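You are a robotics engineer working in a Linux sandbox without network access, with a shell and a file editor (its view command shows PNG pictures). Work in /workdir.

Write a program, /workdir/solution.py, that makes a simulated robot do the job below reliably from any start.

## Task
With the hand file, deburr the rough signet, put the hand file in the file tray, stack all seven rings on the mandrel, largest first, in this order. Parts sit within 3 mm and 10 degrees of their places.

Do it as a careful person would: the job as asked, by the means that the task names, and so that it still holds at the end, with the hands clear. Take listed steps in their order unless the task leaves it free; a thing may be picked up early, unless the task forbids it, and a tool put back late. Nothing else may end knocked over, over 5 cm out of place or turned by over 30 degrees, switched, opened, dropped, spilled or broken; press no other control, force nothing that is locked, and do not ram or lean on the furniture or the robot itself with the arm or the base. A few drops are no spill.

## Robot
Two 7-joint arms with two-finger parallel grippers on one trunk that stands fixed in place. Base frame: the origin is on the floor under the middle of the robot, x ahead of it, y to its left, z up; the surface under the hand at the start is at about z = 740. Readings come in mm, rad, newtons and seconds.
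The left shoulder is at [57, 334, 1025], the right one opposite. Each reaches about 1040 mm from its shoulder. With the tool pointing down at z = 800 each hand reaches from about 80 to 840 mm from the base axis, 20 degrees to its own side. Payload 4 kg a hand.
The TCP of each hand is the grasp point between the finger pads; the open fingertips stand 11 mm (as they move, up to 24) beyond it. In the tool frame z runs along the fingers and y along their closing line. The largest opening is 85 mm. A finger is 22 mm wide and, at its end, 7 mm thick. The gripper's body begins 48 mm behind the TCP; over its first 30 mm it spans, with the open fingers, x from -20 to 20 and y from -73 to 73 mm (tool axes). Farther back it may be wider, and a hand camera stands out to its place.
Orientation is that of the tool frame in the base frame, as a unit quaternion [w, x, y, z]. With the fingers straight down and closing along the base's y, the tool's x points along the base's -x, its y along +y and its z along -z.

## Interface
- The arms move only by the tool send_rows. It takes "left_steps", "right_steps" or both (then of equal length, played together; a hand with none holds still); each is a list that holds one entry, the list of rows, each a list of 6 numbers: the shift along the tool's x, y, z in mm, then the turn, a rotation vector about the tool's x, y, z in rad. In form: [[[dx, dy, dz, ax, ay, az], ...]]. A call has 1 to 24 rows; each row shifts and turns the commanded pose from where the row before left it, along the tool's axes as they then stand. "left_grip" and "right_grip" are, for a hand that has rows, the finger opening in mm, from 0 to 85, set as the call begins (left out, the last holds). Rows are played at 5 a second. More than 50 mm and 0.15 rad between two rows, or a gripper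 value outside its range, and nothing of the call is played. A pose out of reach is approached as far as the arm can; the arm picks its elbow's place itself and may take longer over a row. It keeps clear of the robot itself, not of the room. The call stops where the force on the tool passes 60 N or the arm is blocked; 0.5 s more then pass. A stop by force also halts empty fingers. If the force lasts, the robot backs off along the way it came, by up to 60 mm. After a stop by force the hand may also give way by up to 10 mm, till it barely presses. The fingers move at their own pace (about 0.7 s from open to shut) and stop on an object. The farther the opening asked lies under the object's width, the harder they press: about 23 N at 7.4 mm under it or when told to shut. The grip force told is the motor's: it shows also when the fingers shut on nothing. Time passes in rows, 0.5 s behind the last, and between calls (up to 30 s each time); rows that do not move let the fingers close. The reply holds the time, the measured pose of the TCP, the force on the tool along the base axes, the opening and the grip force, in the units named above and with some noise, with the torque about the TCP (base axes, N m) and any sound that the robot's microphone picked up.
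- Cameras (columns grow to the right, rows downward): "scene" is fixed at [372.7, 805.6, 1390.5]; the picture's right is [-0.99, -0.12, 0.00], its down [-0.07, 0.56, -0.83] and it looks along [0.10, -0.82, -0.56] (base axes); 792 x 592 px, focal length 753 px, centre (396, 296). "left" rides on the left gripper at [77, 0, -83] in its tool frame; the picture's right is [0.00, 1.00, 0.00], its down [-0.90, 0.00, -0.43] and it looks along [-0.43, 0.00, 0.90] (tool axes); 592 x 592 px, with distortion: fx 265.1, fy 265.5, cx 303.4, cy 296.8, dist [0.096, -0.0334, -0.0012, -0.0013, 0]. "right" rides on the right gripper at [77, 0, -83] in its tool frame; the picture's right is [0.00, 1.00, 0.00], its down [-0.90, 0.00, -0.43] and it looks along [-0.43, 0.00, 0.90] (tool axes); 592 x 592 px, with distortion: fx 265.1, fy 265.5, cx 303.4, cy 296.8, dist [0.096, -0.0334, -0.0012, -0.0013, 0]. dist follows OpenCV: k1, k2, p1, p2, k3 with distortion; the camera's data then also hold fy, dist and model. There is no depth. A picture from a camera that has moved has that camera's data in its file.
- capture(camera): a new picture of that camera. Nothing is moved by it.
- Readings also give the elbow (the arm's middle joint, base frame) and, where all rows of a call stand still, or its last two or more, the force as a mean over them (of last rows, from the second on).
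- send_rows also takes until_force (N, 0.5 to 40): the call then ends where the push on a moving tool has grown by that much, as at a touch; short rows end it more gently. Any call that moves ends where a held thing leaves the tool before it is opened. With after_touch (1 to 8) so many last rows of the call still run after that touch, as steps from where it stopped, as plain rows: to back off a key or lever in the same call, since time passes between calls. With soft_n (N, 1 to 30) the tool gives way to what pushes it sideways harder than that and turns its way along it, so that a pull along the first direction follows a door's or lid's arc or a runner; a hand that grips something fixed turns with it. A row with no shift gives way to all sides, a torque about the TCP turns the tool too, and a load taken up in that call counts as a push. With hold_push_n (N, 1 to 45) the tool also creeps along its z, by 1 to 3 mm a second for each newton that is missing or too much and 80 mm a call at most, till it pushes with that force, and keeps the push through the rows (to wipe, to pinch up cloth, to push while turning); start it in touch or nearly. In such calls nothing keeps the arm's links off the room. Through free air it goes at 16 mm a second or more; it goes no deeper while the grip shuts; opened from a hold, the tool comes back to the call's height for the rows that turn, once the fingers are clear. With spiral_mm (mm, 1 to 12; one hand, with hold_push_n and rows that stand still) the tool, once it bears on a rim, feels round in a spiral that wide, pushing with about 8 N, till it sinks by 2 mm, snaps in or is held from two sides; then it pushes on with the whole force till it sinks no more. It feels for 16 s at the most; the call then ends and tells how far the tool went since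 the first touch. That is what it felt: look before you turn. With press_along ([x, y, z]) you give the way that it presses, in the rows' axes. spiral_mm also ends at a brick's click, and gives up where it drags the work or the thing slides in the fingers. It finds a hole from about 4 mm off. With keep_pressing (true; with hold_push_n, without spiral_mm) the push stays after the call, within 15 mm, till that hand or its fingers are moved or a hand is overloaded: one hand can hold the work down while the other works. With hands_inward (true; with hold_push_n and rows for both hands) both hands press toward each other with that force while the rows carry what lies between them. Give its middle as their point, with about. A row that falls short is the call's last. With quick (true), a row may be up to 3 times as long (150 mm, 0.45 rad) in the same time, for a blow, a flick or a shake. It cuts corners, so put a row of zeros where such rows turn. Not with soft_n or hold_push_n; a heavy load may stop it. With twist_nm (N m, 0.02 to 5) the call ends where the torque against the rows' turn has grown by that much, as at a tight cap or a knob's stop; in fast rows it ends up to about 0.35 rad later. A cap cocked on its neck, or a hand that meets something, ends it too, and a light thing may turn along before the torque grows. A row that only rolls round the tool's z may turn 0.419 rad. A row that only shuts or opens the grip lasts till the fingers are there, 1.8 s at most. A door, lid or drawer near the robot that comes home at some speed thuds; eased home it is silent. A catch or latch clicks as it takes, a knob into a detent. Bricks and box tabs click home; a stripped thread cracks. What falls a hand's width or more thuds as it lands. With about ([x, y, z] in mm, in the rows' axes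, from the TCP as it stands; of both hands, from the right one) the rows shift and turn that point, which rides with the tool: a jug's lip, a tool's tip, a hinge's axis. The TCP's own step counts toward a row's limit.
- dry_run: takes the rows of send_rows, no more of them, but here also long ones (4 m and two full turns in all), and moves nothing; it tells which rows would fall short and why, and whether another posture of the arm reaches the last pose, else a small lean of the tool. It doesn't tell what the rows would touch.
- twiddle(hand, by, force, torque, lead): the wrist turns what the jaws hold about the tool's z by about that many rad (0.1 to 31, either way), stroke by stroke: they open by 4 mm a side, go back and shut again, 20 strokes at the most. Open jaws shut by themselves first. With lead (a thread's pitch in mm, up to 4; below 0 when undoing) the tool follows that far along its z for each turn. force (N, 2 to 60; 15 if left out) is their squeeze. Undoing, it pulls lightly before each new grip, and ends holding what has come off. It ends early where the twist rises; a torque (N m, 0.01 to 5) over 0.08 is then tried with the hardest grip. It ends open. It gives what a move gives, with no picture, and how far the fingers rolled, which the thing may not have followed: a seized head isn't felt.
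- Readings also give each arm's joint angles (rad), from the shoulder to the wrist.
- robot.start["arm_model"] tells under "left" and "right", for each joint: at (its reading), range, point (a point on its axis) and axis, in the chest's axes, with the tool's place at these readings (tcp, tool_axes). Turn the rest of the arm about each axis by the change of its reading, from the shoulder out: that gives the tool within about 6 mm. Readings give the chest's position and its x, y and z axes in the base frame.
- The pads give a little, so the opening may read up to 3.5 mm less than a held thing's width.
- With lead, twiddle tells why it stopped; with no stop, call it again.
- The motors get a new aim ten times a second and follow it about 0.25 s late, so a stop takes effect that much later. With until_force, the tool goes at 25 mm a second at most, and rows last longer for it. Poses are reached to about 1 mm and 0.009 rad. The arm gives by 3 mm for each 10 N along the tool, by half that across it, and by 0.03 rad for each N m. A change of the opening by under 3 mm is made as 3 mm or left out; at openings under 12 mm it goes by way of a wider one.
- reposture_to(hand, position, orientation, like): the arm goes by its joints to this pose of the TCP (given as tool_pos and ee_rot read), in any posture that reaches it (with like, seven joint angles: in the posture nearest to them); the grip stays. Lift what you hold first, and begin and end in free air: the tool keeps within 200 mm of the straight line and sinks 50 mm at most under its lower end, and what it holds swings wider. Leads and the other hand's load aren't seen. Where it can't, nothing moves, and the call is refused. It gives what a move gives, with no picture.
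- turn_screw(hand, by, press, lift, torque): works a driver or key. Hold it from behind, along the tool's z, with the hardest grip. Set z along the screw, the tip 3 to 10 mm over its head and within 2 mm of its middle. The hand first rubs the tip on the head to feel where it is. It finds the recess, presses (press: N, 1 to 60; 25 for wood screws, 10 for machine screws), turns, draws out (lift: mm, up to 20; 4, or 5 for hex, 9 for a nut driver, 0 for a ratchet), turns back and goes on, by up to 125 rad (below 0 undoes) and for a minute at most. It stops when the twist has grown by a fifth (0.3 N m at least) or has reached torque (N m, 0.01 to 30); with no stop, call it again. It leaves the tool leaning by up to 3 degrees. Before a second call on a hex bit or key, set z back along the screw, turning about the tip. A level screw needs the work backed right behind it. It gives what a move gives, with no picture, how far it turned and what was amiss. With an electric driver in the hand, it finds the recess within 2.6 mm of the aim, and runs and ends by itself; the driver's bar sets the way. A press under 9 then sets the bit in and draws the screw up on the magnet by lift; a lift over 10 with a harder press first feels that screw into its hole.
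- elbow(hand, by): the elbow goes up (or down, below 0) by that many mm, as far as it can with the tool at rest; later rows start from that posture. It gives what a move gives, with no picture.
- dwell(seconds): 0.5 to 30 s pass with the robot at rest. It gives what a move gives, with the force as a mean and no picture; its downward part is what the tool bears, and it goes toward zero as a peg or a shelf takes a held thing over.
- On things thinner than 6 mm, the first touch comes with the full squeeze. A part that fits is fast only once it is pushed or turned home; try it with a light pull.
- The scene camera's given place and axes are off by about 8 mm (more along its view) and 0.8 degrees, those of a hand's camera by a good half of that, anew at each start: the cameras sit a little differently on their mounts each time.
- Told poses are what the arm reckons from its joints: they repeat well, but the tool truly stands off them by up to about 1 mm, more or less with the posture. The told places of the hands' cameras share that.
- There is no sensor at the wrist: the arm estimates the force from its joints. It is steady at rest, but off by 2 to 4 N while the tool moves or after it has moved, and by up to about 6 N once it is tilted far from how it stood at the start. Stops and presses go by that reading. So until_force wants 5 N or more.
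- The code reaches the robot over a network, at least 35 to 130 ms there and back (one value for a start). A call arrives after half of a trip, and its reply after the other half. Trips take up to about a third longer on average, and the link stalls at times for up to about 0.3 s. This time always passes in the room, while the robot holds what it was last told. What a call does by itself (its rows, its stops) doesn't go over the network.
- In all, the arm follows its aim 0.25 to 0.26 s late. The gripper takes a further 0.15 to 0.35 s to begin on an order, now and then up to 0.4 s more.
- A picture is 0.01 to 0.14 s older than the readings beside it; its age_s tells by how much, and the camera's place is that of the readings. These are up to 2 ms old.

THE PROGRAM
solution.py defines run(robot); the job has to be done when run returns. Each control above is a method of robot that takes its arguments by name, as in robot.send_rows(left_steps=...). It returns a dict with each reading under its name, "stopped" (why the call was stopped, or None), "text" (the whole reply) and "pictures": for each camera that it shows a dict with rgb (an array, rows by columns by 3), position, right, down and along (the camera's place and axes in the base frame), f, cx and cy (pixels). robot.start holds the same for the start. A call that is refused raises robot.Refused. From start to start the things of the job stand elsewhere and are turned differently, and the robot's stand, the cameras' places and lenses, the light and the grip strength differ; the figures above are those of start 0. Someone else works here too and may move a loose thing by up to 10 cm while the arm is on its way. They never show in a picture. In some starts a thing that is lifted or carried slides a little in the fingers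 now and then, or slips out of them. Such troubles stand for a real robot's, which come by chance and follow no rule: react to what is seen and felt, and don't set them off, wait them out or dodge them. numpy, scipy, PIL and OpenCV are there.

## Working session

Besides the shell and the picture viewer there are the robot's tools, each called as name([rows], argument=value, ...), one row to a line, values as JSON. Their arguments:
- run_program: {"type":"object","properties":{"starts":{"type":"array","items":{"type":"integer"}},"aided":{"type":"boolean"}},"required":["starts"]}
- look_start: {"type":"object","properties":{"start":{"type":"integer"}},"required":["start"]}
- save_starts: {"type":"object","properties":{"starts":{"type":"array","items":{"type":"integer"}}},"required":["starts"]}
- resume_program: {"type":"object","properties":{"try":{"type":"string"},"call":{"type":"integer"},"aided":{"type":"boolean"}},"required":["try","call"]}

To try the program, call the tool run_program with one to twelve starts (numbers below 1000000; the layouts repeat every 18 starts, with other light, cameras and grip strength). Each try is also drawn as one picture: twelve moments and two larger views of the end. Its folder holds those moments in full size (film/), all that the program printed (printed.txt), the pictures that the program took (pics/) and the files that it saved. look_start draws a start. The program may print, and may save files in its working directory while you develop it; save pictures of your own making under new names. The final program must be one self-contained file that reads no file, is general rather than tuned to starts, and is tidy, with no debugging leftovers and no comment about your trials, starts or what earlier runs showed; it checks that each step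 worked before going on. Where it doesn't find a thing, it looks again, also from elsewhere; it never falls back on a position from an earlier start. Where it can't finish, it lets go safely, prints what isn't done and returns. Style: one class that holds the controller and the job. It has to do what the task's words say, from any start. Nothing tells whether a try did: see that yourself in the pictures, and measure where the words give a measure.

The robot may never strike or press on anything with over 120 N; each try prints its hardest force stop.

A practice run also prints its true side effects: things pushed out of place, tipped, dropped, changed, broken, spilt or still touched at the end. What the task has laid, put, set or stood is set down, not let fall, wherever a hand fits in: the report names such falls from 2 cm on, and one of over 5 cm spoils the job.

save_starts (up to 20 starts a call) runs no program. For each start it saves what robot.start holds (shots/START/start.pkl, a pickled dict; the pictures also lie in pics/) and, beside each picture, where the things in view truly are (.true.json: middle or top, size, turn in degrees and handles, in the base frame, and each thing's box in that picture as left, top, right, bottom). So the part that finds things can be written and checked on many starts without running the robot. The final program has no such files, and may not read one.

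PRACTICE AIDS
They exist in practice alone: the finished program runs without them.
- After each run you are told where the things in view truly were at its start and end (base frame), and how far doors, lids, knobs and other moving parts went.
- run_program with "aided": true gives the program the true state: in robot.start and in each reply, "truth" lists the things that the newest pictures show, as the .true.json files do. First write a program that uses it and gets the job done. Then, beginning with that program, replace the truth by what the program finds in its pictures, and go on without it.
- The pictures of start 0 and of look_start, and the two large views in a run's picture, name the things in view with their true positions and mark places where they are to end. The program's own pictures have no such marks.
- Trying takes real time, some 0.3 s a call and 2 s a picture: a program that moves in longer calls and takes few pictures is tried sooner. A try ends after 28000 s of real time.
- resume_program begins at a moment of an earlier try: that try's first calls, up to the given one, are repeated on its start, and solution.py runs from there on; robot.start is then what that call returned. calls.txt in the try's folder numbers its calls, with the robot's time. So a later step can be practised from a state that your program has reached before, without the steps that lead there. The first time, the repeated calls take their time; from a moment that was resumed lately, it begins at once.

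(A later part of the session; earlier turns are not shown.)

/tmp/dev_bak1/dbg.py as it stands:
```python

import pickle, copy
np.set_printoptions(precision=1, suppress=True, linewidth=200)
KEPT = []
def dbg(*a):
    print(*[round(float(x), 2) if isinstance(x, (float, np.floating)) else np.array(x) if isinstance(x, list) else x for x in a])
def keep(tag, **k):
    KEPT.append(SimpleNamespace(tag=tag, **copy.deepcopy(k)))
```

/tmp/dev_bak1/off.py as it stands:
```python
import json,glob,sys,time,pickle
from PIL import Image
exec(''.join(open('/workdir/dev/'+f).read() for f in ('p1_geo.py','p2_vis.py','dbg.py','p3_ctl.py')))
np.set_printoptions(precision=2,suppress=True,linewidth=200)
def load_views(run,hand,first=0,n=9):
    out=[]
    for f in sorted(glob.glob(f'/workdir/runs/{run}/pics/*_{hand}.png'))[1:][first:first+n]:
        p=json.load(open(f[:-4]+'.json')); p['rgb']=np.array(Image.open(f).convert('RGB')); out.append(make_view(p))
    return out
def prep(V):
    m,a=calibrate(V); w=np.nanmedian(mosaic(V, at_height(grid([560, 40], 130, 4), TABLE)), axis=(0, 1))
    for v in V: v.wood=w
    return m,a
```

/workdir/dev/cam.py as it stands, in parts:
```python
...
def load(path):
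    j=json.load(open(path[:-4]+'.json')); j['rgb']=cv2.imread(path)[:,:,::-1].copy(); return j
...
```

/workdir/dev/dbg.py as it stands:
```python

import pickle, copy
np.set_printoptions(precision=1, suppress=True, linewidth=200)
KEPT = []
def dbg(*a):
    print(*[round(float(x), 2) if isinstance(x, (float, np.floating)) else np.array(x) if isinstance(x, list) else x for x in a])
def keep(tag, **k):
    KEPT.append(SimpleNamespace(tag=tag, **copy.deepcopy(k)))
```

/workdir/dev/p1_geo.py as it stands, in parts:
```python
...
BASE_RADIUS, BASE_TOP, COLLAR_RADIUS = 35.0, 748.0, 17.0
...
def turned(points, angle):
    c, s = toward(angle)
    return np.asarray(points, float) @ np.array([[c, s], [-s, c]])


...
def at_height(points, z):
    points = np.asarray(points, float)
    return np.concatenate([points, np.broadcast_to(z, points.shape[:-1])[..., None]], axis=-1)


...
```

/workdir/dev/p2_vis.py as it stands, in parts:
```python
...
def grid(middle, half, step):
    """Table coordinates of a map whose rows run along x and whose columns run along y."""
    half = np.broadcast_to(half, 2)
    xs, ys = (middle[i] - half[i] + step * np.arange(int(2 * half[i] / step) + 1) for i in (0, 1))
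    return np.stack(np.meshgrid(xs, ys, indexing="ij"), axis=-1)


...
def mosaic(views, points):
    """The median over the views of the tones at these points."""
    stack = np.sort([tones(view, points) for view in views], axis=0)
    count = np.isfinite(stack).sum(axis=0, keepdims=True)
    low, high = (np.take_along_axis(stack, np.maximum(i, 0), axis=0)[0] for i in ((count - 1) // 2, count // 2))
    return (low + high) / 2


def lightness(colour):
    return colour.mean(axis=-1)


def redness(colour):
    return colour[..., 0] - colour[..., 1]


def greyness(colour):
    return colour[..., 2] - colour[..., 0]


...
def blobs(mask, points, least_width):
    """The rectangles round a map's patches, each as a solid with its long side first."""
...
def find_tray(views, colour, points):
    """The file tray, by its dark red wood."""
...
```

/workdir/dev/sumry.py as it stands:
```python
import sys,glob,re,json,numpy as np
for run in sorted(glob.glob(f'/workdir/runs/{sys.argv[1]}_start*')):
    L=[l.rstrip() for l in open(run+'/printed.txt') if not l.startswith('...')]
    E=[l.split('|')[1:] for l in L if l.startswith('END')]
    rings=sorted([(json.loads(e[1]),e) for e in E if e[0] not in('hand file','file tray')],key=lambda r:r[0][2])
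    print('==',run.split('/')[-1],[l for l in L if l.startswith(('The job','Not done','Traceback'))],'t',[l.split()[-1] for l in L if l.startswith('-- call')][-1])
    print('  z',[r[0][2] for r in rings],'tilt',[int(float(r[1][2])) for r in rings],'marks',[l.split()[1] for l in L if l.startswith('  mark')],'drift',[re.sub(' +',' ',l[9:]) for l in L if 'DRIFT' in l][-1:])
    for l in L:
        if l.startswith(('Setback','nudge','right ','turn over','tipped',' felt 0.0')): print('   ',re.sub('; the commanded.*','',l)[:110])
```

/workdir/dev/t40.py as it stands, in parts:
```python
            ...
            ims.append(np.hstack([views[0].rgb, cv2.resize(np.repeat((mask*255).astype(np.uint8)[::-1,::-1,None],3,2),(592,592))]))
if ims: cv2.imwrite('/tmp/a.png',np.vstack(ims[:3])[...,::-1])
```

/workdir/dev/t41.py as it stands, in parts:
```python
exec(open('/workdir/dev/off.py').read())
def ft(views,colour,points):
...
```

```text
truly, at the start (base frame, mm): hand file middle [544.0, -238.0, 748.0], turned -50.0 degrees; rough signet middle [659.0, 3.0, 745.0], turned 45.0 degrees; file tray top [380.0, -110.0, 744.0], turned -90.0 degrees; filigree ring middle [422.0, 51.0, 745.0], turned 169.0 degrees; filigree ring middle [511.0, -19.0, 745.0], turned 145.0 degrees; filigree ring middle [347.0, 116.0, 745.0], turned 137.0 degrees; plain band middle [666.0, 105.0, 745.0], turned -68.0 degrees; filigree ring middle [602.0, 5.0, 745.0], turned 29.0 degrees; filigree ring middle [692.0, -118.0, 745.0], turned 136.0 degrees; file tray middle [380.0, -110.0, 747.0], turned -90.0 degrees; brooch case middle [470.0, 215.0, 754.0], turned -84.0 degrees; tin middle [570.0, 215.0, 752.0], turned -90.0 degrees; teal box lid flap middle [510.0, 289.0, 741.0], turned to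 0.0 degrees (shut 90.0, open 0.0); teal box right lid wing middle [391.0, 387.0, 741.0], turned to 0.0 degrees (shut 90.0, open 0.0); teal box lid middle [510.0, 390.0, 741.0], turned to 0.0 degrees (shut 90.0, open 0.0)
truly, at the end (base frame, mm): hand file middle [381.0, -111.0, 752.0], turned 90.0 degrees; rough signet middle [585.0, -91.0, 796.0], turned -90.0 degrees; file tray top [380.0, -110.0, 744.0], turned -90.0 degrees; filigree ring middle [585.0, -90.0, 767.0], turned 151.0 degrees; filigree ring middle [585.0, -90.0, 782.0], turned 160.0 degrees; filigree ring middle [585.0, -90.0, 810.0], turned 102.0 degrees; plain band middle [585.0, -90.0, 824.0], turned -83.0 degrees; filigree ring middle [585.0, -90.0, 838.0], turned 23.0 degrees; filigree ring middle [585.0, -90.0, 852.0], turned 152.0 degrees; file tray middle [380.0, -110.0, 747.0], turned -90.0 degrees; casket lid middle [525.0, -475.0, 756.0], turned -2.0 degrees; teal box lid middle [510.0, 390.0, 741.0], turned to 0.0 degrees (shut 90.0, open 0.0); teal box lid flap middle [510.0, 289.0, 741.0], turned to 0.0 degrees (shut 90.0, open 0.0); velvet liner middle [520.0, -588.0, 754.0], turned 1.0 degrees; brooch case middle [470.0, 215.0, 754.0], turned -84.0 degrees; teal box left lid wing middle [629.0, 387.0, 741.0], turned to 0.0 degrees (shut 90.0, open 0.0)
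truly, parts that move: teal box lid flap turns from 90 (shut) to 0 (open) degrees: 0 at the start, 0 to 0 on the way, 0 at the end; teal box right lid wing turns from 90 (shut) to 0 (open) degrees: 0 at the start, 0 to 0 on the way, 0 at the end; teal box lid turns from 90 (shut) to 0 (open) degrees: 0 at the start, 0 to 0 on the way, 0 at the end; teal box right back ear turns from 90 (shut) to 0 (open) degrees: 0 at the start, 0 to 0 on the way, 0 at the end; teal box back wall turns from 90 (shut) to 0 (open) degrees: -0 at the start, -0 to -0 on the way, -0 at the end; teal box right side turns from 90 (shut) to 0 (open) degrees: 0 at the start, 0 to 0 on the way, 0 at the end; teal box left lid wing turns from 90 (shut) to 0 (open) degrees: 0 at the start, 0 to 0 on the way, 0 at the end; teal box left back ear turns from 90 (shut) to 0 (open) degrees: 0 at the start, 0 to 0 on the way, 0 at the end
.........................................................................................................................................................................................................................................................................................................................................................................................................................................................................................................................................................................................................................................................................................................................................................................................................................................................................................................................................................................................................................................................................................................................................................................................................................................................................................................................................................................................................................................................................................................................................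..........................................................................................................................................................................................................................................................................................................................................................................................................................................................................................................................................................................................................................................................................................................................................................................................................................................................................................................................................................................................................................................................

start 107: the program ran to its end; ended at 714 s after 459 calls; force stops 0; side effects: none; picture: runs/037_start107/film.png
truly, at the start (base frame, mm): hand file middle [585.0, -151.0, 748.0], turned -94.0 degrees; rough signet middle [609.0, 93.0, 745.0], turned -64.0 degrees; file tray top [430.0, -110.0, 744.0], turned -90.0 degrees; filigree ring middle [667.0, 93.0, 745.0], turned 18.0 degrees; filigree ring middle [426.0, 105.0, 745.0], turned -140.0 degrees; filigree ring middle [559.0, 50.0, 745.0], turned -102.0 degrees; plain band middle [670.0, -170.0, 745.0], turned 143.0 degrees; filigree ring middle [613.0, 21.0, 745.0], turned -144.0 degrees; filigree ring middle [698.0, -238.0, 745.0], turned 110.0 degrees; file tray middle [430.0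, -110.0, 747.0], turned -90.0 degrees; brooch case middle [520.0, 215.0, 754.0], turned -84.0 degrees; tin middle [620.0, 215.0, 752.0], turned -90.0 degrees; teal box lid flap middle [560.0, 289.0, 741.0], turned to 0.0 degrees (shut 90.0, open 0.0)
truly, at the end (base frame, mm): hand file middle [429.0, -112.0, 752.0], turned 90.0 degrees; rough signet middle [635.0, -91.0, 796.0], turned -91.0 degrees; file tray top [430.0, -110.0, 744.0], turned -90.0 degrees; filigree ring middle [635.0, -90.0, 767.0], turned 17.0 degrees; filigree ring middle [635.0, -90.0, 782.0], turned 179.0 degrees; filigree ring middle [635.0, -90.0, 810.0], turned -121.0 degrees; plain band middle [635.0, -90.0, 824.0], turned 142.0 degrees; filigree ring middle [635.0, -90.0, 838.0], turned -139.0 degrees; filigree ring middle [635.0, -90.0, 852.0], turned 114.0 degrees; file tray middle [430.0, -110.0, 747.0], turned -90.0 degrees; casket lid middle [575.0, -475.0, 756.0], turned -2.0 degrees; teal box lid middle [560.0, 390.0, 741.0], turned to 0.0 degrees (shut 90.0, open 0.0); velvet liner middle [570.0, -588.0, 754.0], turned 1.0 degrees; teal box lid flap middle [560.0, 289.0, 741.0], turned to 0.0 degrees (shut 90.0, open 0.0); brooch case middle [520.0, 215.0, 754.0], turned -84.0 degrees
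truly, parts that move: teal box lid flap turns from 90 (shut) to 0 (open) degrees: 0 at the start, 0 to 0 on the way, 0 at the end; teal box right back ear turns from 90 (shut) to 0 (open) degrees: 0 at the start, 0 to 0 on the way, 0 at the end; teal box right lid wing turns from 90 (shut) to 0 (open) degrees: 0 at the start, 0 to 0 on the way, 0 at the end; teal box right side turns from 90 (shut) to 0 (open) degrees: 0 at the start, 0 to 0 on the way, 0 at the end; teal box back wall turns from 90 (shut) to 0 (open) degrees: -0 at the start, -0 to -0 on the way, -0 at the end; teal box lid turns from 90 (shut) to 0 (open) degrees: 0 at the start, 0 to 0 on the way, 0 at the end; teal box left lid wing turns from 90 (shut) to 0 (open) degrees: 0 at the start, 0 to 0 on the way, 0 at the end; teal box left back ear turns from 90 (shut) to 0 (open) degrees: 0 at the start, 0 to 0 on the way, 0 at the end
.........................................................................................................................................................................................................................................................................................................................................................................................................................................................................................................................................................................................................................................................................................................................................................................................................................................................................................................................................................................................................................................................................................................................................................................................................................................................................................................................................................................................................................................................................................................................................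..........................................................................................................................................................................................................................................................................................................................................................................................................................................................................................................................................................................................................................................................................................................................................................................................................................................................................................................................................................................................................................................................

start 108: the program ran to its end; ended at 524 s after 336 calls; force stops 0; side effects: none; picture: runs/037_start108/film.png
truly, at the start (base frame, mm): hand file middle [629.0, -117.0, 748.0], turned -138.0 degrees; rough signet middle [664.0, 37.0, 745.0], turned 29.0 degrees; file tray top [380.0, 40.0, 744.0], turned -90.0 degrees; filigree ring middle [596.0, 136.0, 745.0], turned 130.0 degrees; filigree ring middle [534.0, 32.0, 745.0], turned -98.0 degrees; filigree ring middle [555.0, 230.0, 745.0], turned 15.0 degrees; plain band middle [557.0, 279.0, 745.0], turned -51.0 degrees; filigree ring middle [601.0, 311.0, 745.0], turned -15.0 degrees; filigree ring middle [608.0, 185.0, 745.0], turned -68.0 degrees; brooch case middle [470.0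, 365.0, 754.0], turned -84.0 degrees; file tray middle [380.0, 40.0, 747.0], turned -90.0 degrees; tin middle [570.0, 365.0, 752.0], turned -90.0 degrees; teal box lid flap middle [510.0, 439.0, 741.0], turned to 0.0 degrees (shut 90.0, open 0.0); teal box right lid wing middle [391.0, 537.0, 741.0], turned to 0.0 degrees (shut 90.0, open 0.0); teal box lid middle [510.0, 540.0, 741.0], turned to 0.0 degrees (shut 90.0, open 0.0); casket lid middle [525.0, -325.0, 756.0], turned -2.0 degrees
truly, at the end (base frame, mm): hand file middle [380.0, 40.0, 752.0], turned -90.0 degrees; rough signet middle [585.0, 59.0, 796.0], turned -90.0 degrees; file tray top [380.0, 40.0, 744.0], turned -90.0 degrees; filigree ring middle [585.0, 60.0, 767.0], turned 134.0 degrees; filigree ring middle [585.0, 60.0, 782.0], turned -174.0 degrees; filigree ring middle [585.0, 60.0, 810.0], turned 8.0 degrees; plain band middle [585.0, 60.0, 824.0], turned -52.0 degrees; filigree ring middle [585.0, 60.0, 838.0], turned -25.0 degrees; filigree ring middle [585.0, 60.0, 852.0], turned -82.0 degrees; file tray middle [380.0, 40.0, 747.0], turned -90.0 degrees; casket lid middle [525.0, -325.0, 756.0], turned -2.0 degrees; brooch case middle [470.0, 365.0, 754.0], turned -84.0 degrees; teal box lid flap middle [510.0, 439.0, 741.0], turned to 0.0 degrees (shut 90.0, open 0.0); teal box lid middle [510.0, 540.0, 741.0], turned to 0.0 degrees (shut 90.0, open 0.0); tin middle [570.0, 365.0, 752.0], turned -90.0 degrees; leaflet middle [846.0, 80.0, 873.0], turned -93.0 degrees
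truly, parts that move: teal box lid flap turns from 90 (shut) to 0 (open) degrees: 0 at the start, 0 to 0 on the way, 0 at the end; teal box right lid wing turns from 90 (shut) to 0 (open) degrees: 0 at the start, 0 to 0 on the way, 0 at the end; teal box lid turns from 90 (shut) to 0 (open) degrees: 0 at the start, 0 to 0 on the way, 0 at the end; teal box right back ear turns from 90 (shut) to 0 (open) degrees: 0 at the start, 0 to 0 on the way, 0 at the end; teal box left lid wing turns from 90 (shut) to 0 (open) degrees: 0 at the start, 0 to 0 on the way, 0 at the end
............................................................................................................................................................................................................................................................................................................................................................................................................................................................................................................................................................................................................................................................................................................................................................................................................................................................................................................................................................................................................................................................................................................................................................................................................................................................................................................................................................................................................................................................................................................................................................................................................................................................................................................................................................................................................................................................................................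.......................................................................................................................................................................................................................................................................................................................................................................................................................................................................................................................................................................................................................................................................................................

start 109: the program ran to its end; ended at 653 s after 431 calls; force stops 0; side effects: none; picture: runs/037_start109/film.png
truly, at the start (base frame, mm): hand file middle [537.0, -212.0, 748.0], turned -63.0 degrees; rough signet middle [463.0, 95.0, 745.0], turned -141.0 degrees; file tray top [380.0, -60.0, 744.0], turned -90.0 degrees; filigree ring middle [651.0, -26.0, 745.0], turned -111.0 degrees; filigree ring middle [531.0, 103.0, 745.0], turned -110.0 degrees; filigree ring middle [602.0, 99.0, 745.0], turned 173.0 degrees; plain band middle [487.0, 140.0, 745.0], turned -92.0 degrees; filigree ring middle [560.0, 20.0, 745.0], turned -94.0 degrees; filigree ring middle [648.0, -150.0, 745.0], turned 43.0 degrees; file tray middle [380.0, -60.0, 747.0], turned -90.0 degrees; casket lid middle [525.0, -425.0, 756.0], turned -2.0 degrees; brooch case middle [470.0, 265.0, 754.0], turned -84.0 degrees
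truly, at the end (base frame, mm): hand file middle [380.0, -60.0, 752.0], turned 90.0 degrees; rough signet middle [585.0, -41.0, 796.0], turned -89.0 degrees; file tray top [380.0, -60.0, 744.0], turned -90.0 degrees; filigree ring middle [585.0, -40.0, 767.0], turned -102.0 degrees; filigree ring middle [585.0, -40.0, 782.0], turned -129.0 degrees; filigree ring middle [585.0, -40.0, 810.0], turned 168.0 degrees; plain band middle [585.0, -40.0, 824.0], turned -106.0 degrees; filigree ring middle [585.0, -40.0, 838.0], turned -99.0 degrees; filigree ring middle [585.0, -40.0, 852.0], turned 58.0 degrees; file tray middle [380.0, -60.0, 747.0], turned -90.0 degrees; casket lid middle [525.0, -425.0, 756.0], turned -2.0 degrees; teal box lid middle [510.0, 440.0, 741.0], turned to 0.0 degrees (shut 90.0, open 0.0); teal box lid flap middle [510.0, 339.0, 741.0], turned to 0.0 degrees (shut 90.0, open 0.0); brooch case middle [470.0, 265.0, 754.0], turned -84.0 degrees; tin middle [570.0, 265.0, 752.0], turned -90.0 degrees; leaflet middle [796.0, 75.0, 873.0], turned -94.0 degrees
truly, parts that move: teal box right lid wing turns from 90 (shut) to 0 (open) degrees: 0 at the start, 0 to 0 on the way, 0 at the end; teal box right back ear turns from 90 (shut) to 0 (open) degrees: 0 at the start, 0 to 0 on the way, 0 at the end; teal box lid turns from 90 (shut) to 0 (open) degrees: 0 at the start, 0 to 0 on the way, 0 at the end; teal box back wall turns from 90 (shut) to 0 (open) degrees: -0 at the start, -0 to -0 on the way, -0 at the end; teal box lid flap turns from 90 (shut) to 0 (open) degrees: 0 at the start, 0 to 0 on the way, 0 at the end; teal box right side turns from 90 (shut) to 0 (open) degrees: 0 at the start, 0 to 0 on the way, 0 at the end; teal box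 left lid wing turns from 90 (shut) to 0 (open) degrees: 0 at the start, 0 to 0 on the way, 0 at the end
.......................................................................................................................................................................................................................................................................................................................................................................................................................................................................................................................................................................................................................................................................................................................................................................................................................................................................................................................................................................................................................................................................................................................................................................................................................................................................................................................................................................................................................................................................................................................................................................................................................................................................................................................................................................................................................................................................................................................................................................................................................................................................................................................................................................................................................................................................................................................................................................................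............................................................................................................................................................................................................

start 111: the program ran to its end; ended at 565 s after 357 calls; force stops 0; side effects: none; picture: runs/037_start111/film.png
truly, at the start (base frame, mm): hand file middle [742.0, -142.0, 748.0], turned 59.0 degrees; rough signet middle [625.0, -152.0, 745.0], turned 3.0 degrees; file tray top [489.0, -73.0, 744.0], turned -73.0 degrees; filigree ring middle [731.0, 117.0, 745.0], turned -35.0 degrees; filigree ring middle [749.0, 42.0, 745.0], turned 93.0 degrees; filigree ring middle [437.0, 136.0, 745.0], turned 73.0 degrees; plain band middle [567.0, 162.0, 745.0], turned -86.0 degrees; filigree ring middle [621.0, 68.0, 745.0], turned 44.0 degrees; filigree ring middle [457.0, 183.0, 745.0], turned -19.0 degrees; file tray middle [489.0, -73.0, 747.0], turned -73.0 degrees; brooch case middle [570.0, 265.0, 754.0], turned -84.0 degrees; teal box lid flap middle [610.0, 339.0, 741.0], turned to 0.0 degrees (shut 90.0, open 0.0); teal box right lid wing middle [491.0, 437.0, 741.0], turned to 0.0 degrees (shut 90.0, open 0.0); tin middle [670.0, 265.0, 752.0], turned -90.0 degrees
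truly, at the end (base frame, mm): hand file middle [491.0, -73.0, 752.0], turned 108.0 degrees; rough signet middle [685.0, -41.0, 796.0], turned -88.0 degrees; file tray top [489.0, -73.0, 744.0], turned -72.0 degrees; filigree ring middle [685.0, -40.0, 767.0], turned -45.0 degrees; filigree ring middle [685.0, -40.0, 782.0], turned 82.0 degrees; filigree ring middle [685.0, -40.0, 810.0], turned 41.0 degrees; plain band middle [685.0, -40.0, 824.0], turned -106.0 degrees; filigree ring middle [685.0, -40.0, 838.0], turned 34.0 degrees; filigree ring middle [685.0, -40.0, 852.0], turned -48.0 degrees; file tray middle [489.0, -73.0, 747.0], turned -72.0 degrees; casket lid middle [625.0, -425.0, 756.0], turned -2.0 degrees; teal box right lid wing middle [491.0, 437.0, 741.0], turned to 0.0 degrees (shut 90.0, open 0.0); velvet liner middle [620.0, -538.0, 754.0], turned 1.0 degrees; teal box lid middle [610.0, 440.0, 741.0], turned to 0.0 degrees (shut 90.0, open 0.0); brooch case middle [570.0, 265.0, 754.0], turned -84.0 degrees; teal box lid flap middle [610.0, 339.0, 741.0], turned to 0.0 degrees (shut 90.0, open 0.0)
truly, parts that move: teal box lid flap turns from 90 (shut) to 0 (open) degrees: 0 at the start, 0 to 0 on the way, 0 at the end; teal box right lid wing turns from 90 (shut) to 0 (open) degrees: 0 at the start, 0 to 0 on the way, 0 at the end; teal box right back ear turns from 90 (shut) to 0 (open) degrees: 0 at the start, 0 to 0 on the way, 0 at the end; teal box right side turns from 90 (shut) to 0 (open) degrees: 0 at the start, 0 to 0 on the way, 0 at the end; teal box lid turns from 90 (shut) to 0 (open) degrees: 0 at the start, 0 to 0 on the way, 0 at the end; teal box back wall turns from 90 (shut) to 0 (open) degrees: -0 at the start,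 -0 to -0 on the way, -0 at the end; teal box left lid wing turns from 90 (shut) to 0 (open) degrees: 0 at the start, 0 to 0 on the way, 0 at the end
..........................................................................................................................................................................................................................................................................................................................................................................................................................................................................................................................................................................................................................................................................................................................................................................................................................................................................................................................................................................................................................................................................................................................................................................................................................................................................................................................................................................................................................................................................................................................................................................................................................................................................................................................................................................................................................................................................................................................................................................................................................................................................................................................................................................................................................................................................................................................................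.........................................................................................................................................................................................................................................................

start 114: the program ran to its end; ended at 669 s after 408 calls; force stops 0; side effects: none; picture: runs/037_start114/film.png
truly, at the start (base frame, mm): hand file middle [655.0, -218.0, 748.0], turned -64.0 degrees; rough signet middle [675.0, 25.0, 745.0], turned -88.0 degrees; file tray top [398.0, 3.0, 744.0], turned -124.0 degrees; filigree ring middle [661.0, -53.0, 745.0], turned 47.0 degrees; filigree ring middle [364.0, 217.0, 745.0], turned -76.0 degrees; filigree ring middle [729.0, 88.0, 745.0], turned 162.0 degrees; plain band middle [596.0, 197.0, 745.0], turned -155.0 degrees; filigree ring middle [574.0, 77.0, 745.0], turned 159.0 degrees; filigree ring middle [568.0, -125.0, 745.0], turned 154.0 degrees; brooch case middle [470.0, 265.0, 754.0], turned -84.0 degrees; tin middle [570.0, 265.0, 752.0], turned -90.0 degrees; file tray middle [398.0, 3.0, 747.0], turned -124.0 degrees; teal box lid flap middle [510.0, 339.0, 741.0], turned to 0.0 degrees (shut 90.0, open 0.0); teal box right lid wing middle [391.0, 437.0, 741.0], turned to 0.0 degrees (shut 90.0, open 0.0); teal box lid middle [510.0, 440.0, 741.0], turned to 0.0 degrees (shut 90.0, open 0.0); casket lid middle [525.0, -425.0, 756.0], turned -2.0 degrees
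truly, at the end (base frame, mm): hand file middle [398.0, 4.0, 752.0], turned 56.0 degrees; rough signet middle [585.0, -40.0, 796.0], turned -89.0 degrees; file tray top [398.0, 3.0, 744.0], turned -124.0 degrees; filigree ring middle [585.0, -40.0, 767.0], turned 52.0 degrees; filigree ring middle [585.0, -40.0, 782.0], turned -103.0 degrees; filigree ring middle [585.0, -40.0, 810.0], turned 136.0 degrees; plain band middle [585.0, -40.0, 824.0], turned -171.0 degrees; filigree ring middle [585.0, -40.0, 838.0], turned 155.0 degrees; filigree ring middle [585.0, -40.0, 852.0], turned 160.0 degrees; file tray middle [398.0, 3.0, 747.0], turned -124.0 degrees; casket lid middle [525.0, -425.0, 756.0], turned -2.0 degrees; teal box right lid wing middle [391.0, 437.0, 741.0], turned to 0.0 degrees (shut 90.0, open 0.0); teal box right back ear middle [379.0, 549.0, 741.0], turned to 0.0 degrees (shut 90.0, open 0.0); teal box lid middle [510.0, 440.0, 741.0], turned to 0.0 degrees (shut 90.0, open 0.0); teal box back wall middle [510.0, 546.0, 741.0], turned to -0.0 degrees (shut 90.0, open 0.0); teal box lid flap middle [510.0, 339.0, 741.0], turned to 0.0 degrees (shut 90.0, open 0.0)
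truly, parts that move: teal box lid flap turns from 90 (shut) to 0 (open) degrees: 0 at the start, 0 to 0 on the way, 0 at the end; teal box right lid wing turns from 90 (shut) to 0 (open) degrees: 0 at the start, 0 to 0 on the way, 0 at the end; teal box lid turns from 90 (shut) to 0 (open) degrees: 0 at the start, 0 to 0 on the way, 0 at the end; teal box right back ear turns from 90 (shut) to 0 (open) degrees: 0 at the start, 0 to 0 on the way, 0 at the end; teal box back wall turns from 90 (shut) to 0 (open) degrees: -0 at the start, -0 to -0 on the way, -0 at the end; teal box right side turns from 90 (shut) to 0 (open) degrees: 0 at the start, 0 to 0 on the way, 0 at the end; teal box left lid wing turns from 90 (shut) to 0 (open) degrees: 0 at the start, 0 to 0 on the way, 0 at the end; teal box left back ear turns from 90 (shut) to 0 (open) degrees: 0 at the start, 0 to 0 on the way, 0 at the end
.........................................................................................................................................................................................................................................................................................................................................................................................................................................................................................................................................................................................................................................................................................................................................................................................................................................................................................................................................................................................................................................................................................................................................................................................................................................................................................................................................................................................................................................................................................................................................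..........................................................................................................................................................................................................................................................................................................................................................................................................................................................................................................................................................................................................................................................................................................................................................................................................................................................................................................................................................................................................................................................
```

```bash
cd /workdir && python dev/sumry.py 037; for s in 107 111 100 104 114; do echo $s; grep -E '^stow|stowed|^END.(hand|file)' runs/037_start$s/printed.txt | sed 's/np.float64//; s/array//' | cut -c1-70; done
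```

```text
== 037_start100 ['The job is done.'] t 605.8
  z [767.0, 782.0, 796.0, 810.0, 824.0, 838.0, 852.0] tilt [0, 1, 1, 1, 1, 1, 1] marks ['0.72', '-0.12', '0.04'] drift ['[-8. -0.7]']
    Setback: the right hand was stopped: stopped in row 13 (right hand): the held thing left the tool
     felt 0.0 19.6 19.38
== 037_start103 ['The job is done.'] t 528.8
  z [767.0, 782.0, 796.0, 810.0, 824.0, 838.0, 852.0] tilt [0, 1, 1, 0, 1, 1, 0] marks ['0.87', '-0.15', '-0.17'] drift ['[-3.1 0.4]']
     felt 0.0 25.2 25.24
== 037_start104 ['The job is done.'] t 543.5
  z [767.0, 782.0, 796.0, 810.0, 824.0, 838.0, 852.0] tilt [0, 1, 1, 1, 0, 1, 0] marks ['0.78', '0.16', '0.16'] drift ['[-8.8 -0.2]']
    Setback: the fingers shut at 0.0 mm instead of 14.5 to 18.5 mm.
== 037_start107 ['The job is done.'] t 702.7
  z [767.0, 782.0, 796.0, 810.0, 824.0, 838.0, 852.0] tilt [0, 1, 1, 0, 0, 1, 0] marks ['0.99', '-0.19'] drift ['[-2.1 0.5]']
    Setback: the right hand was stopped: stopped in row 4 (right hand): the held thing left the tool
     felt 0.0 23.7 23.5
== 037_start108 ['The job is done.'] t 513.6
  z [767.0, 782.0, 796.0, 810.0, 824.0, 838.0, 852.0] tilt [0, 1, 1, 1, 1, 1, 0] marks ['0.75', '-0.11', '-0.08'] drift ['[-1.5 0.9]']
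     felt 0.0 27.0 26.7
== 037_start109 ['The job is done.'] t 641.5
  z [767.0, 782.0, 796.0, 810.0, 824.0, 838.0, 852.0] tilt [0, 1, 1, 1, 1, 0, 1] marks ['0.96', '-0.16', '-0.15'] drift ['[-19.2 -0.5]']
     felt 0.0 27.2 26.7
== 037_start111 ['The job is done.'] t 553.7
  z [767.0, 782.0, 796.0, 810.0, 824.0, 838.0, 852.0] tilt [0, 1, 1, 0, 1, 0, 1] marks ['0.68', '-0.01', '0.06', '-0.05'] drift ['[ 0.2 -0.2]']
    Setback: the left hand's load no longer sits in the fingers as it did.
== 037_start114 ['The job is done.'] t 632.0
  z [767.0, 782.0, 796.0, 810.0, 824.0, 838.0, 852.0] tilt [0, 1, 1, 1, 1, 1, 0] marks ['0.67', '-0.08', '-0.08', '-0.12'] drift ['[-2.1 -0.3]']
    Setback: the left hand's load no longer sits in the fingers as it did.
    Setback: the file was not found.
107
stow right [ 428.6 -150.5  769.8   90.     0. ]
 stowed (([1.3, 1.1]), (-0.06606497024714031))
 stowed (([1.7, 0.9]), (-0.07822384268462201))
stow left [ 428.4 -146.3  772.1  -90.1   20. ]
 stowed (([-1.2,  1.2]), (-0.37483051379837207))
 stowed (([-1.3,  0.8]), (-0.12312786127975528))
END|hand file|[429.0, -112.0, 752.0]|0|90.0|203.0
END|file tray|[430.0, -110.0, 747.0]|0|-90.0|254.0
111
stow right [ 505.4 -121.3  772.2  107.4   25. ]
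 stowed (([ 0.7, -2.3]), (-0.2535264411674234))
stow right [ 501.8 -110.9  769.8  107.5    0. ]
 stowed (([-0.4, -1.6]), (0.16330928260327937))
 stowed (([-0.6, -1.6]), (0.06063691253740444))
END|hand file|[491.0, -73.0, 752.0]|0|108.0|203.0
END|file tray|[489.0, -73.0, 747.0]|0|-72.0|254.0
100
stow right [ 429.8 -106.3  771.6   89.9   12. ]
 stowed (([-8.6, -0. ]), (-0.10013949935284927))
stow right [ 429.6 -101.5  769.8   89.9    0. ]
 stowed (([-1. ,  0.2]), (-0.05328445821183436))
 stowed (([-0.9,  0.1]), (-0.19722840906584338))
 stowed (([-1.4,  0.3]), (-0.2038176745584792))
END|hand file|[430.0, -61.0, 752.0]|0|90.0|203.0
END|file tray|[430.0, -60.0, 747.0]|0|-90.0|254.0
104
stow right [ 379.8 -154.2  771.6   90.    12. ]
 stowed (([-7.1, -0.5]), (0.06301904090264543))
stow left [ 380.  -144.6  772.1  -90.    20. ]
 stowed (([-0.1, -1.3]), (-0.46960316195134055))
 stowed (([-0. , -1.1]), (-0.35307959424051205))
END|hand file|[381.0, -111.0, 752.0]|0|90.0|203.0
END|file tray|[380.0, -110.0, 747.0]|0|-90.0|254.0
114
stow right [372.1 -33.5 771.6  56.4  12. ]
 stowed (([-0.6,  0.2]), (-0.4908226232689117))
 stowed None
stow left [ 372.7  -32.6  769.8 -123.6    0. ]
 stowed (([ 1., -0.]), (-0.025396718448376987))
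END|hand file|[398.0, 4.0, 752.0]|0|56.0|203.0
END|file tray|[398.0, 3.0, 747.0]|0|-124.0|254.0
```

```bash
cd /workdir && grep -E 'DRIFT|^filing|stroked|^stow|stowed| set' runs/037_start109/printed.txt | sed 's/np.float64//; s/array//' | cut -c1-90 | head -44; for s in 100 103 107 108 109; do grep -E 'inhand|seat|felt [06]\.0' runs/037_start$s/printed.txt | cut -c1-62 | grep -B7 -A1 'felt 0.0'; echo; done
```

```text
 set True [-0.4  0.6  0.4 -0.5  0.2] [-0.2 -0.1  0.8] 24.4
filing [ 517.  -169.8  767.6  -63.6   12. ] -42.0 0 12.0
   DRIFT [1.1 0.2]
   DRIFT [1.1 0.2]
  stroked [ 1.5 -1.3 -3.6 -0.3 -0.6] [-2.4 -5.3  7.9] 17.2 23.2
  stroked [ 1.   3.  -6.2 -0.1  0.4] [-3.4  5.1  7.5] 17.2 23.2
  stroked [ 0.8 -1.4 -5.7  0.  -0.4] [-3.2 -3.   8.6] 17.2 23.2
  stroked [ 0.6  4.4 -7.3 -0.1  0.1] [-3.8  4.1  9.1] 17.2 23.2
  stroked [ 1.4 -2.3 -2.6  0.2 -0.4] [-3.4 -5.5 10.1] 17.2 23.2
  stroked [ 0.4  2.8 -5.6  0.1  0.4] [-4.   4.3  8.4] 17.2 23.2
  stroked [ 2.2 -2.2 -3.1 -0.4 -0.4] [-2.2 -4.  10.7] 17.2 23.2
  stroked [ 1.1  1.2 -6.4 -0.1  0.3] [-3.5  1.8  7.1] 17.2 23.2
  stroked [ 1.  -1.8 -3.7  0.  -0.5] [-3.  -4.4 10.8] 17.2 23.2
  stroked [ 0.9  2.6 -6.8  0.4  0. ] [-3.1  4.9  9. ] 17.2 23.2
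  stroked [ 1.4 -1.5 -6.3 -0.4 -0.3] [-3.  -4.1  9.4] 17.2 23.2
  stroked [ 0.6  1.8 -6.3  0.2  0.5] [-3.3  3.1  8.6] 17.2 23.2
   DRIFT [-5.3  0.4]
  stroked [ 1.5 -2.1 -6.3 -0.3 -0.2] [-4.2 -4.6 11.6] 17.2 23.2
  stroked [ 0.9  2.  -6.2  0.2  0.4] [-2.3  2.  10. ] 17.2 23.2
  stroked [ 0.9  0.1 -7.3  0.1 -0.2] [-4.7 -2.9  8. ] 17.2 23.2
  stroked [ 0.3  2.2 -5.3  0.2  0.1] [-3.3  5.8  8.8] 17.2 23.2
  stroked [ 0.4 -0.8 -8.2 -0.2 -0.5] [-4.4 -2.4  5.4] 17.2 23.2
  stroked [ 0.8  1.4 -5.9  0.   0.5] [-4.2  2.6  6.8] 17.2 23.2
  stroked [ 0.2 -0.4 -7.7 -0.1 -0.4] [-4.2 -4.8  6.7] 17.2 23.2
  stroked [ 0.2  1.4 -7.   0.1  0.2] [-1.8  1.9  6.6] 17.2 23.2
  stroked [ 1.  -2.2 -8.2 -0.1 -0.3] [-4.2 -3.6  8.6] 17.2 23.2
  stroked [ 0.7  2.4 -6.6  0.4  0.3] [-3.8  4.2  8.3] 17.2 23.2
  stroked [ 1.  -0.8 -6.5 -0.1 -0.3] [-6.3 -4.2  9.2] 17.2 23.2
  stroked [-0.   1.9 -6.6  0.3  0.4] [-4.9  1.6  6.8] 17.2 23.2
   DRIFT [-19.2  -0.5]
stow right [ 380.7 -104.4  771.6   90.    12. ]
 set True [-0.2 -0.5 -0.6 -0.  -0.2] [-4.3 -0.2  1.5] 17.2
 stowed (([-18.5,  -1.8]), (-0.3690763382796831))
stow left [380.7 -94.6 772.1 -90.1  20. ]
 set True [ 0.5 -0.5  0.4  0.1  0. ] [0.7 1.4 0.4] 17.2
 stowed (([11., -1.]), (0.0487098384009812))
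stow left [380.8 -94.4 772.1 -90.   20. ]
 set True [ 0.3  0.1  1.1 -0.2  0.1] [0.4 0.9 1.1] 17.2
 stowed (([-10.5,  -1.1]), (-0.17420814896323122))
stow left [380.9 -94.6 772.1 -89.9  20. ]
 set True [0.3 0.1 0.7 0.  0.2] [0.  1.3 0.3] 17.2
 stowed (([ 0.4, -0.5]), (0.0944248857583716))
 stowed (([ 0.3, -0.4]), (0.18532239409785234))
 inhand 19.2 0.42 [-0.7  0.4] base 0.46 [ 0.4 -0.9] [ 0.   0.9
 seat True 6.6 [-0.3  0.7] [-0.8  3.4  3.2] 19.2
 seat True 5.8 [-0.1  0.4] [-0.5  3.7  2.1] 19.2
 seat True 5.6 [ 0.  -0.1] [-0.7  2.8  1.1] 19.2
 seat True 5.5 [0. 0.] [-0.4  3.7  1.5] 19.2
 seat True 4.8 [0.  0.1] [0.5 3.8 2.5] 19.2
 felt 6.0 14.4 19.38
 felt 0.0 19.6 19.38
 seat True -3.12 [0.  0.3] [ 0.3 -1.7  1.5] 19.6

 inhand 25.2 0.65 [-0.4 -0.5] base 0.42 [0.4 0.8] [-0.2  0.7 -
 seat True 14.4 [ 0.7 -0.4] [-1.1 -0.5 -0.5] 25.2
 seat True 5.3 [-0.3 -0.5] [-3.1 -3.4  0.7] 25.2
 seat True 5.1 [0. 0.] [-3.  -3.2  0. ] 25.2
 seat True 4.9 [-0.1 -0.1] [-3.3 -3.4  0.7] 25.2
 seat True 4.1 [0.2 0.2] [-2.9 -4.3  0.5] 25.2
 felt 6.0 20.4 25.24
 felt 0.0 25.2 25.24
 seat True -3.62 [ 0.1 -0.3] [0.7 0.2 0.4] 25.2

 inhand 23.0 0.56 [-0.2  2.2] base 0.58 [-0.3 -0.6] [ 0.   0.8
 seat True 5.4 [0.1 0.2] [-2.2  2.7  1.3] 23.0
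 seat True 5.2 [0. 0.] [-2.2  2.6  0.9] 23.0
 seat True 5.2 [0. 0.] [-2.3  2.5  1.1] 23.0
 seat True 5.2 [0. 0.] [-2.6  2.4  1.1] 23.0
 seat True 5.2 [0. 0.] [-2.6  2.7  1.1] 23.0
 felt 6.0 22.4 23.5
 felt 0.0 23.7 23.5
 inhand 23.0 0.61 [-0.   1.6] base 0.33 [-0.2  0. ] [-0.1  0.8

 inhand 27.0 0.58 [-0.2 -0.1] base 0.5 [ 0.2 -1. ] [-0.1  0.7 
 seat True 4.4 [-0.3  0.4] [-3.   0.9  4.2] 27.0
 seat True 4.3 [0. 0.] [-3.   0.9  4.1] 27.0
 seat True 4.1 [0. 0.] [-3.1  0.9  4.1] 27.0
 seat True 4.0 [-0.1  0. ] [-3.1  1.   4.2] 27.0
 seat True 4.0 [0.1 0.1] [-3.1  0.9  4.2] 27.0
 felt 6.0 26.2 26.7
 felt 0.0 27.0 26.7
 seat True -0.32 [-0.1  0.1] [ 0.9 -2.2  2.3] 27.0

 inhand 26.8 0.66 [-0.5  0.5] base 0.44 [ 0.4 -1.2] [ 0.2  0.7
 seat True 6.6 [-0.1  1. ] [-0.5  4.6 -0.3] 26.8
 seat True 6.3 [0. 0.] [0.5 4.4 0.4] 26.8
 seat True 6.1 [-0.2 -0.1] [0.  5.  0.4] 26.8
 seat True 5.3 [0.2 0.4] [-0.3  5.   0.5] 26.8
 seat True 5.2 [0. 0.] [-0.4  5.   0.4] 26.8
 felt 6.0 26.8 26.7
 felt 0.0 27.2 26.7
 seat True -0.32 [0.  0.2] [-4.2  0.6  2. ] 27.2
```

```bash
cd /workdir && cat > dev/t44.py <<'EOF'
exec(open('/workdir/dev/off.py').read())
K=[k for k in pickle.load(open('/workdir/runs/037_start114/kept.pkl','rb')) if k.tag=='stow']
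k=K[1]; points=grid(k.tray.middle,200.,1.); colour=mosaic(k.views,at_height(points,BASE_TOP))
orange = (redness(colour) > 0.22) & (greyness(colour) < -0.3) & (lightness(colour) > -1.5)
print([(b.middle,b.half) for b in blobs(orange,points,7)], find_tray(k.views,colour,points))
cv2.imwrite('/tmp/a.png',np.hstack([k.views[0].rgb, cv2.resize(np.repeat((orange*255).astype(np.uint8)[::-1,::-1,None],3,2),(592,592))])[...,::-1])
c=colour[200,200]; 
for a in (-80,-60,-40):
  for s in (0,20):
    p=k.tray.middle+turned([a,s],56.); i,j=np.round(p-points[0,0]).astype(int); c=colour[i-1:i+2,j-1:j+2].mean((0,1)); print(a,s,redness(c),greyness(c),lightness(c))
EOF
python dev/t44.py
```

```text
[(array([361.97, -47.31]), array([44.62,  9.47]))] namespace(middle=array([396.72,   4.15]), floor=740.0, top=754.0, half=array([127.,  37.]), yaw=np.float64(56.497329171844356), radius=0.0)
-80 0 0.34153256 -0.45598587 -0.059105027
-80 20 -0.008623838 0.31943387 -0.7918885
-60 0 0.34782648 -0.5222044 -0.040966827
-60 20 0.09409231 0.1615923 -0.5163943
-40 0 0.35251057 -0.5035435 -0.04104309
-40 20 0.06850433 0.22209632 -0.6401393
```

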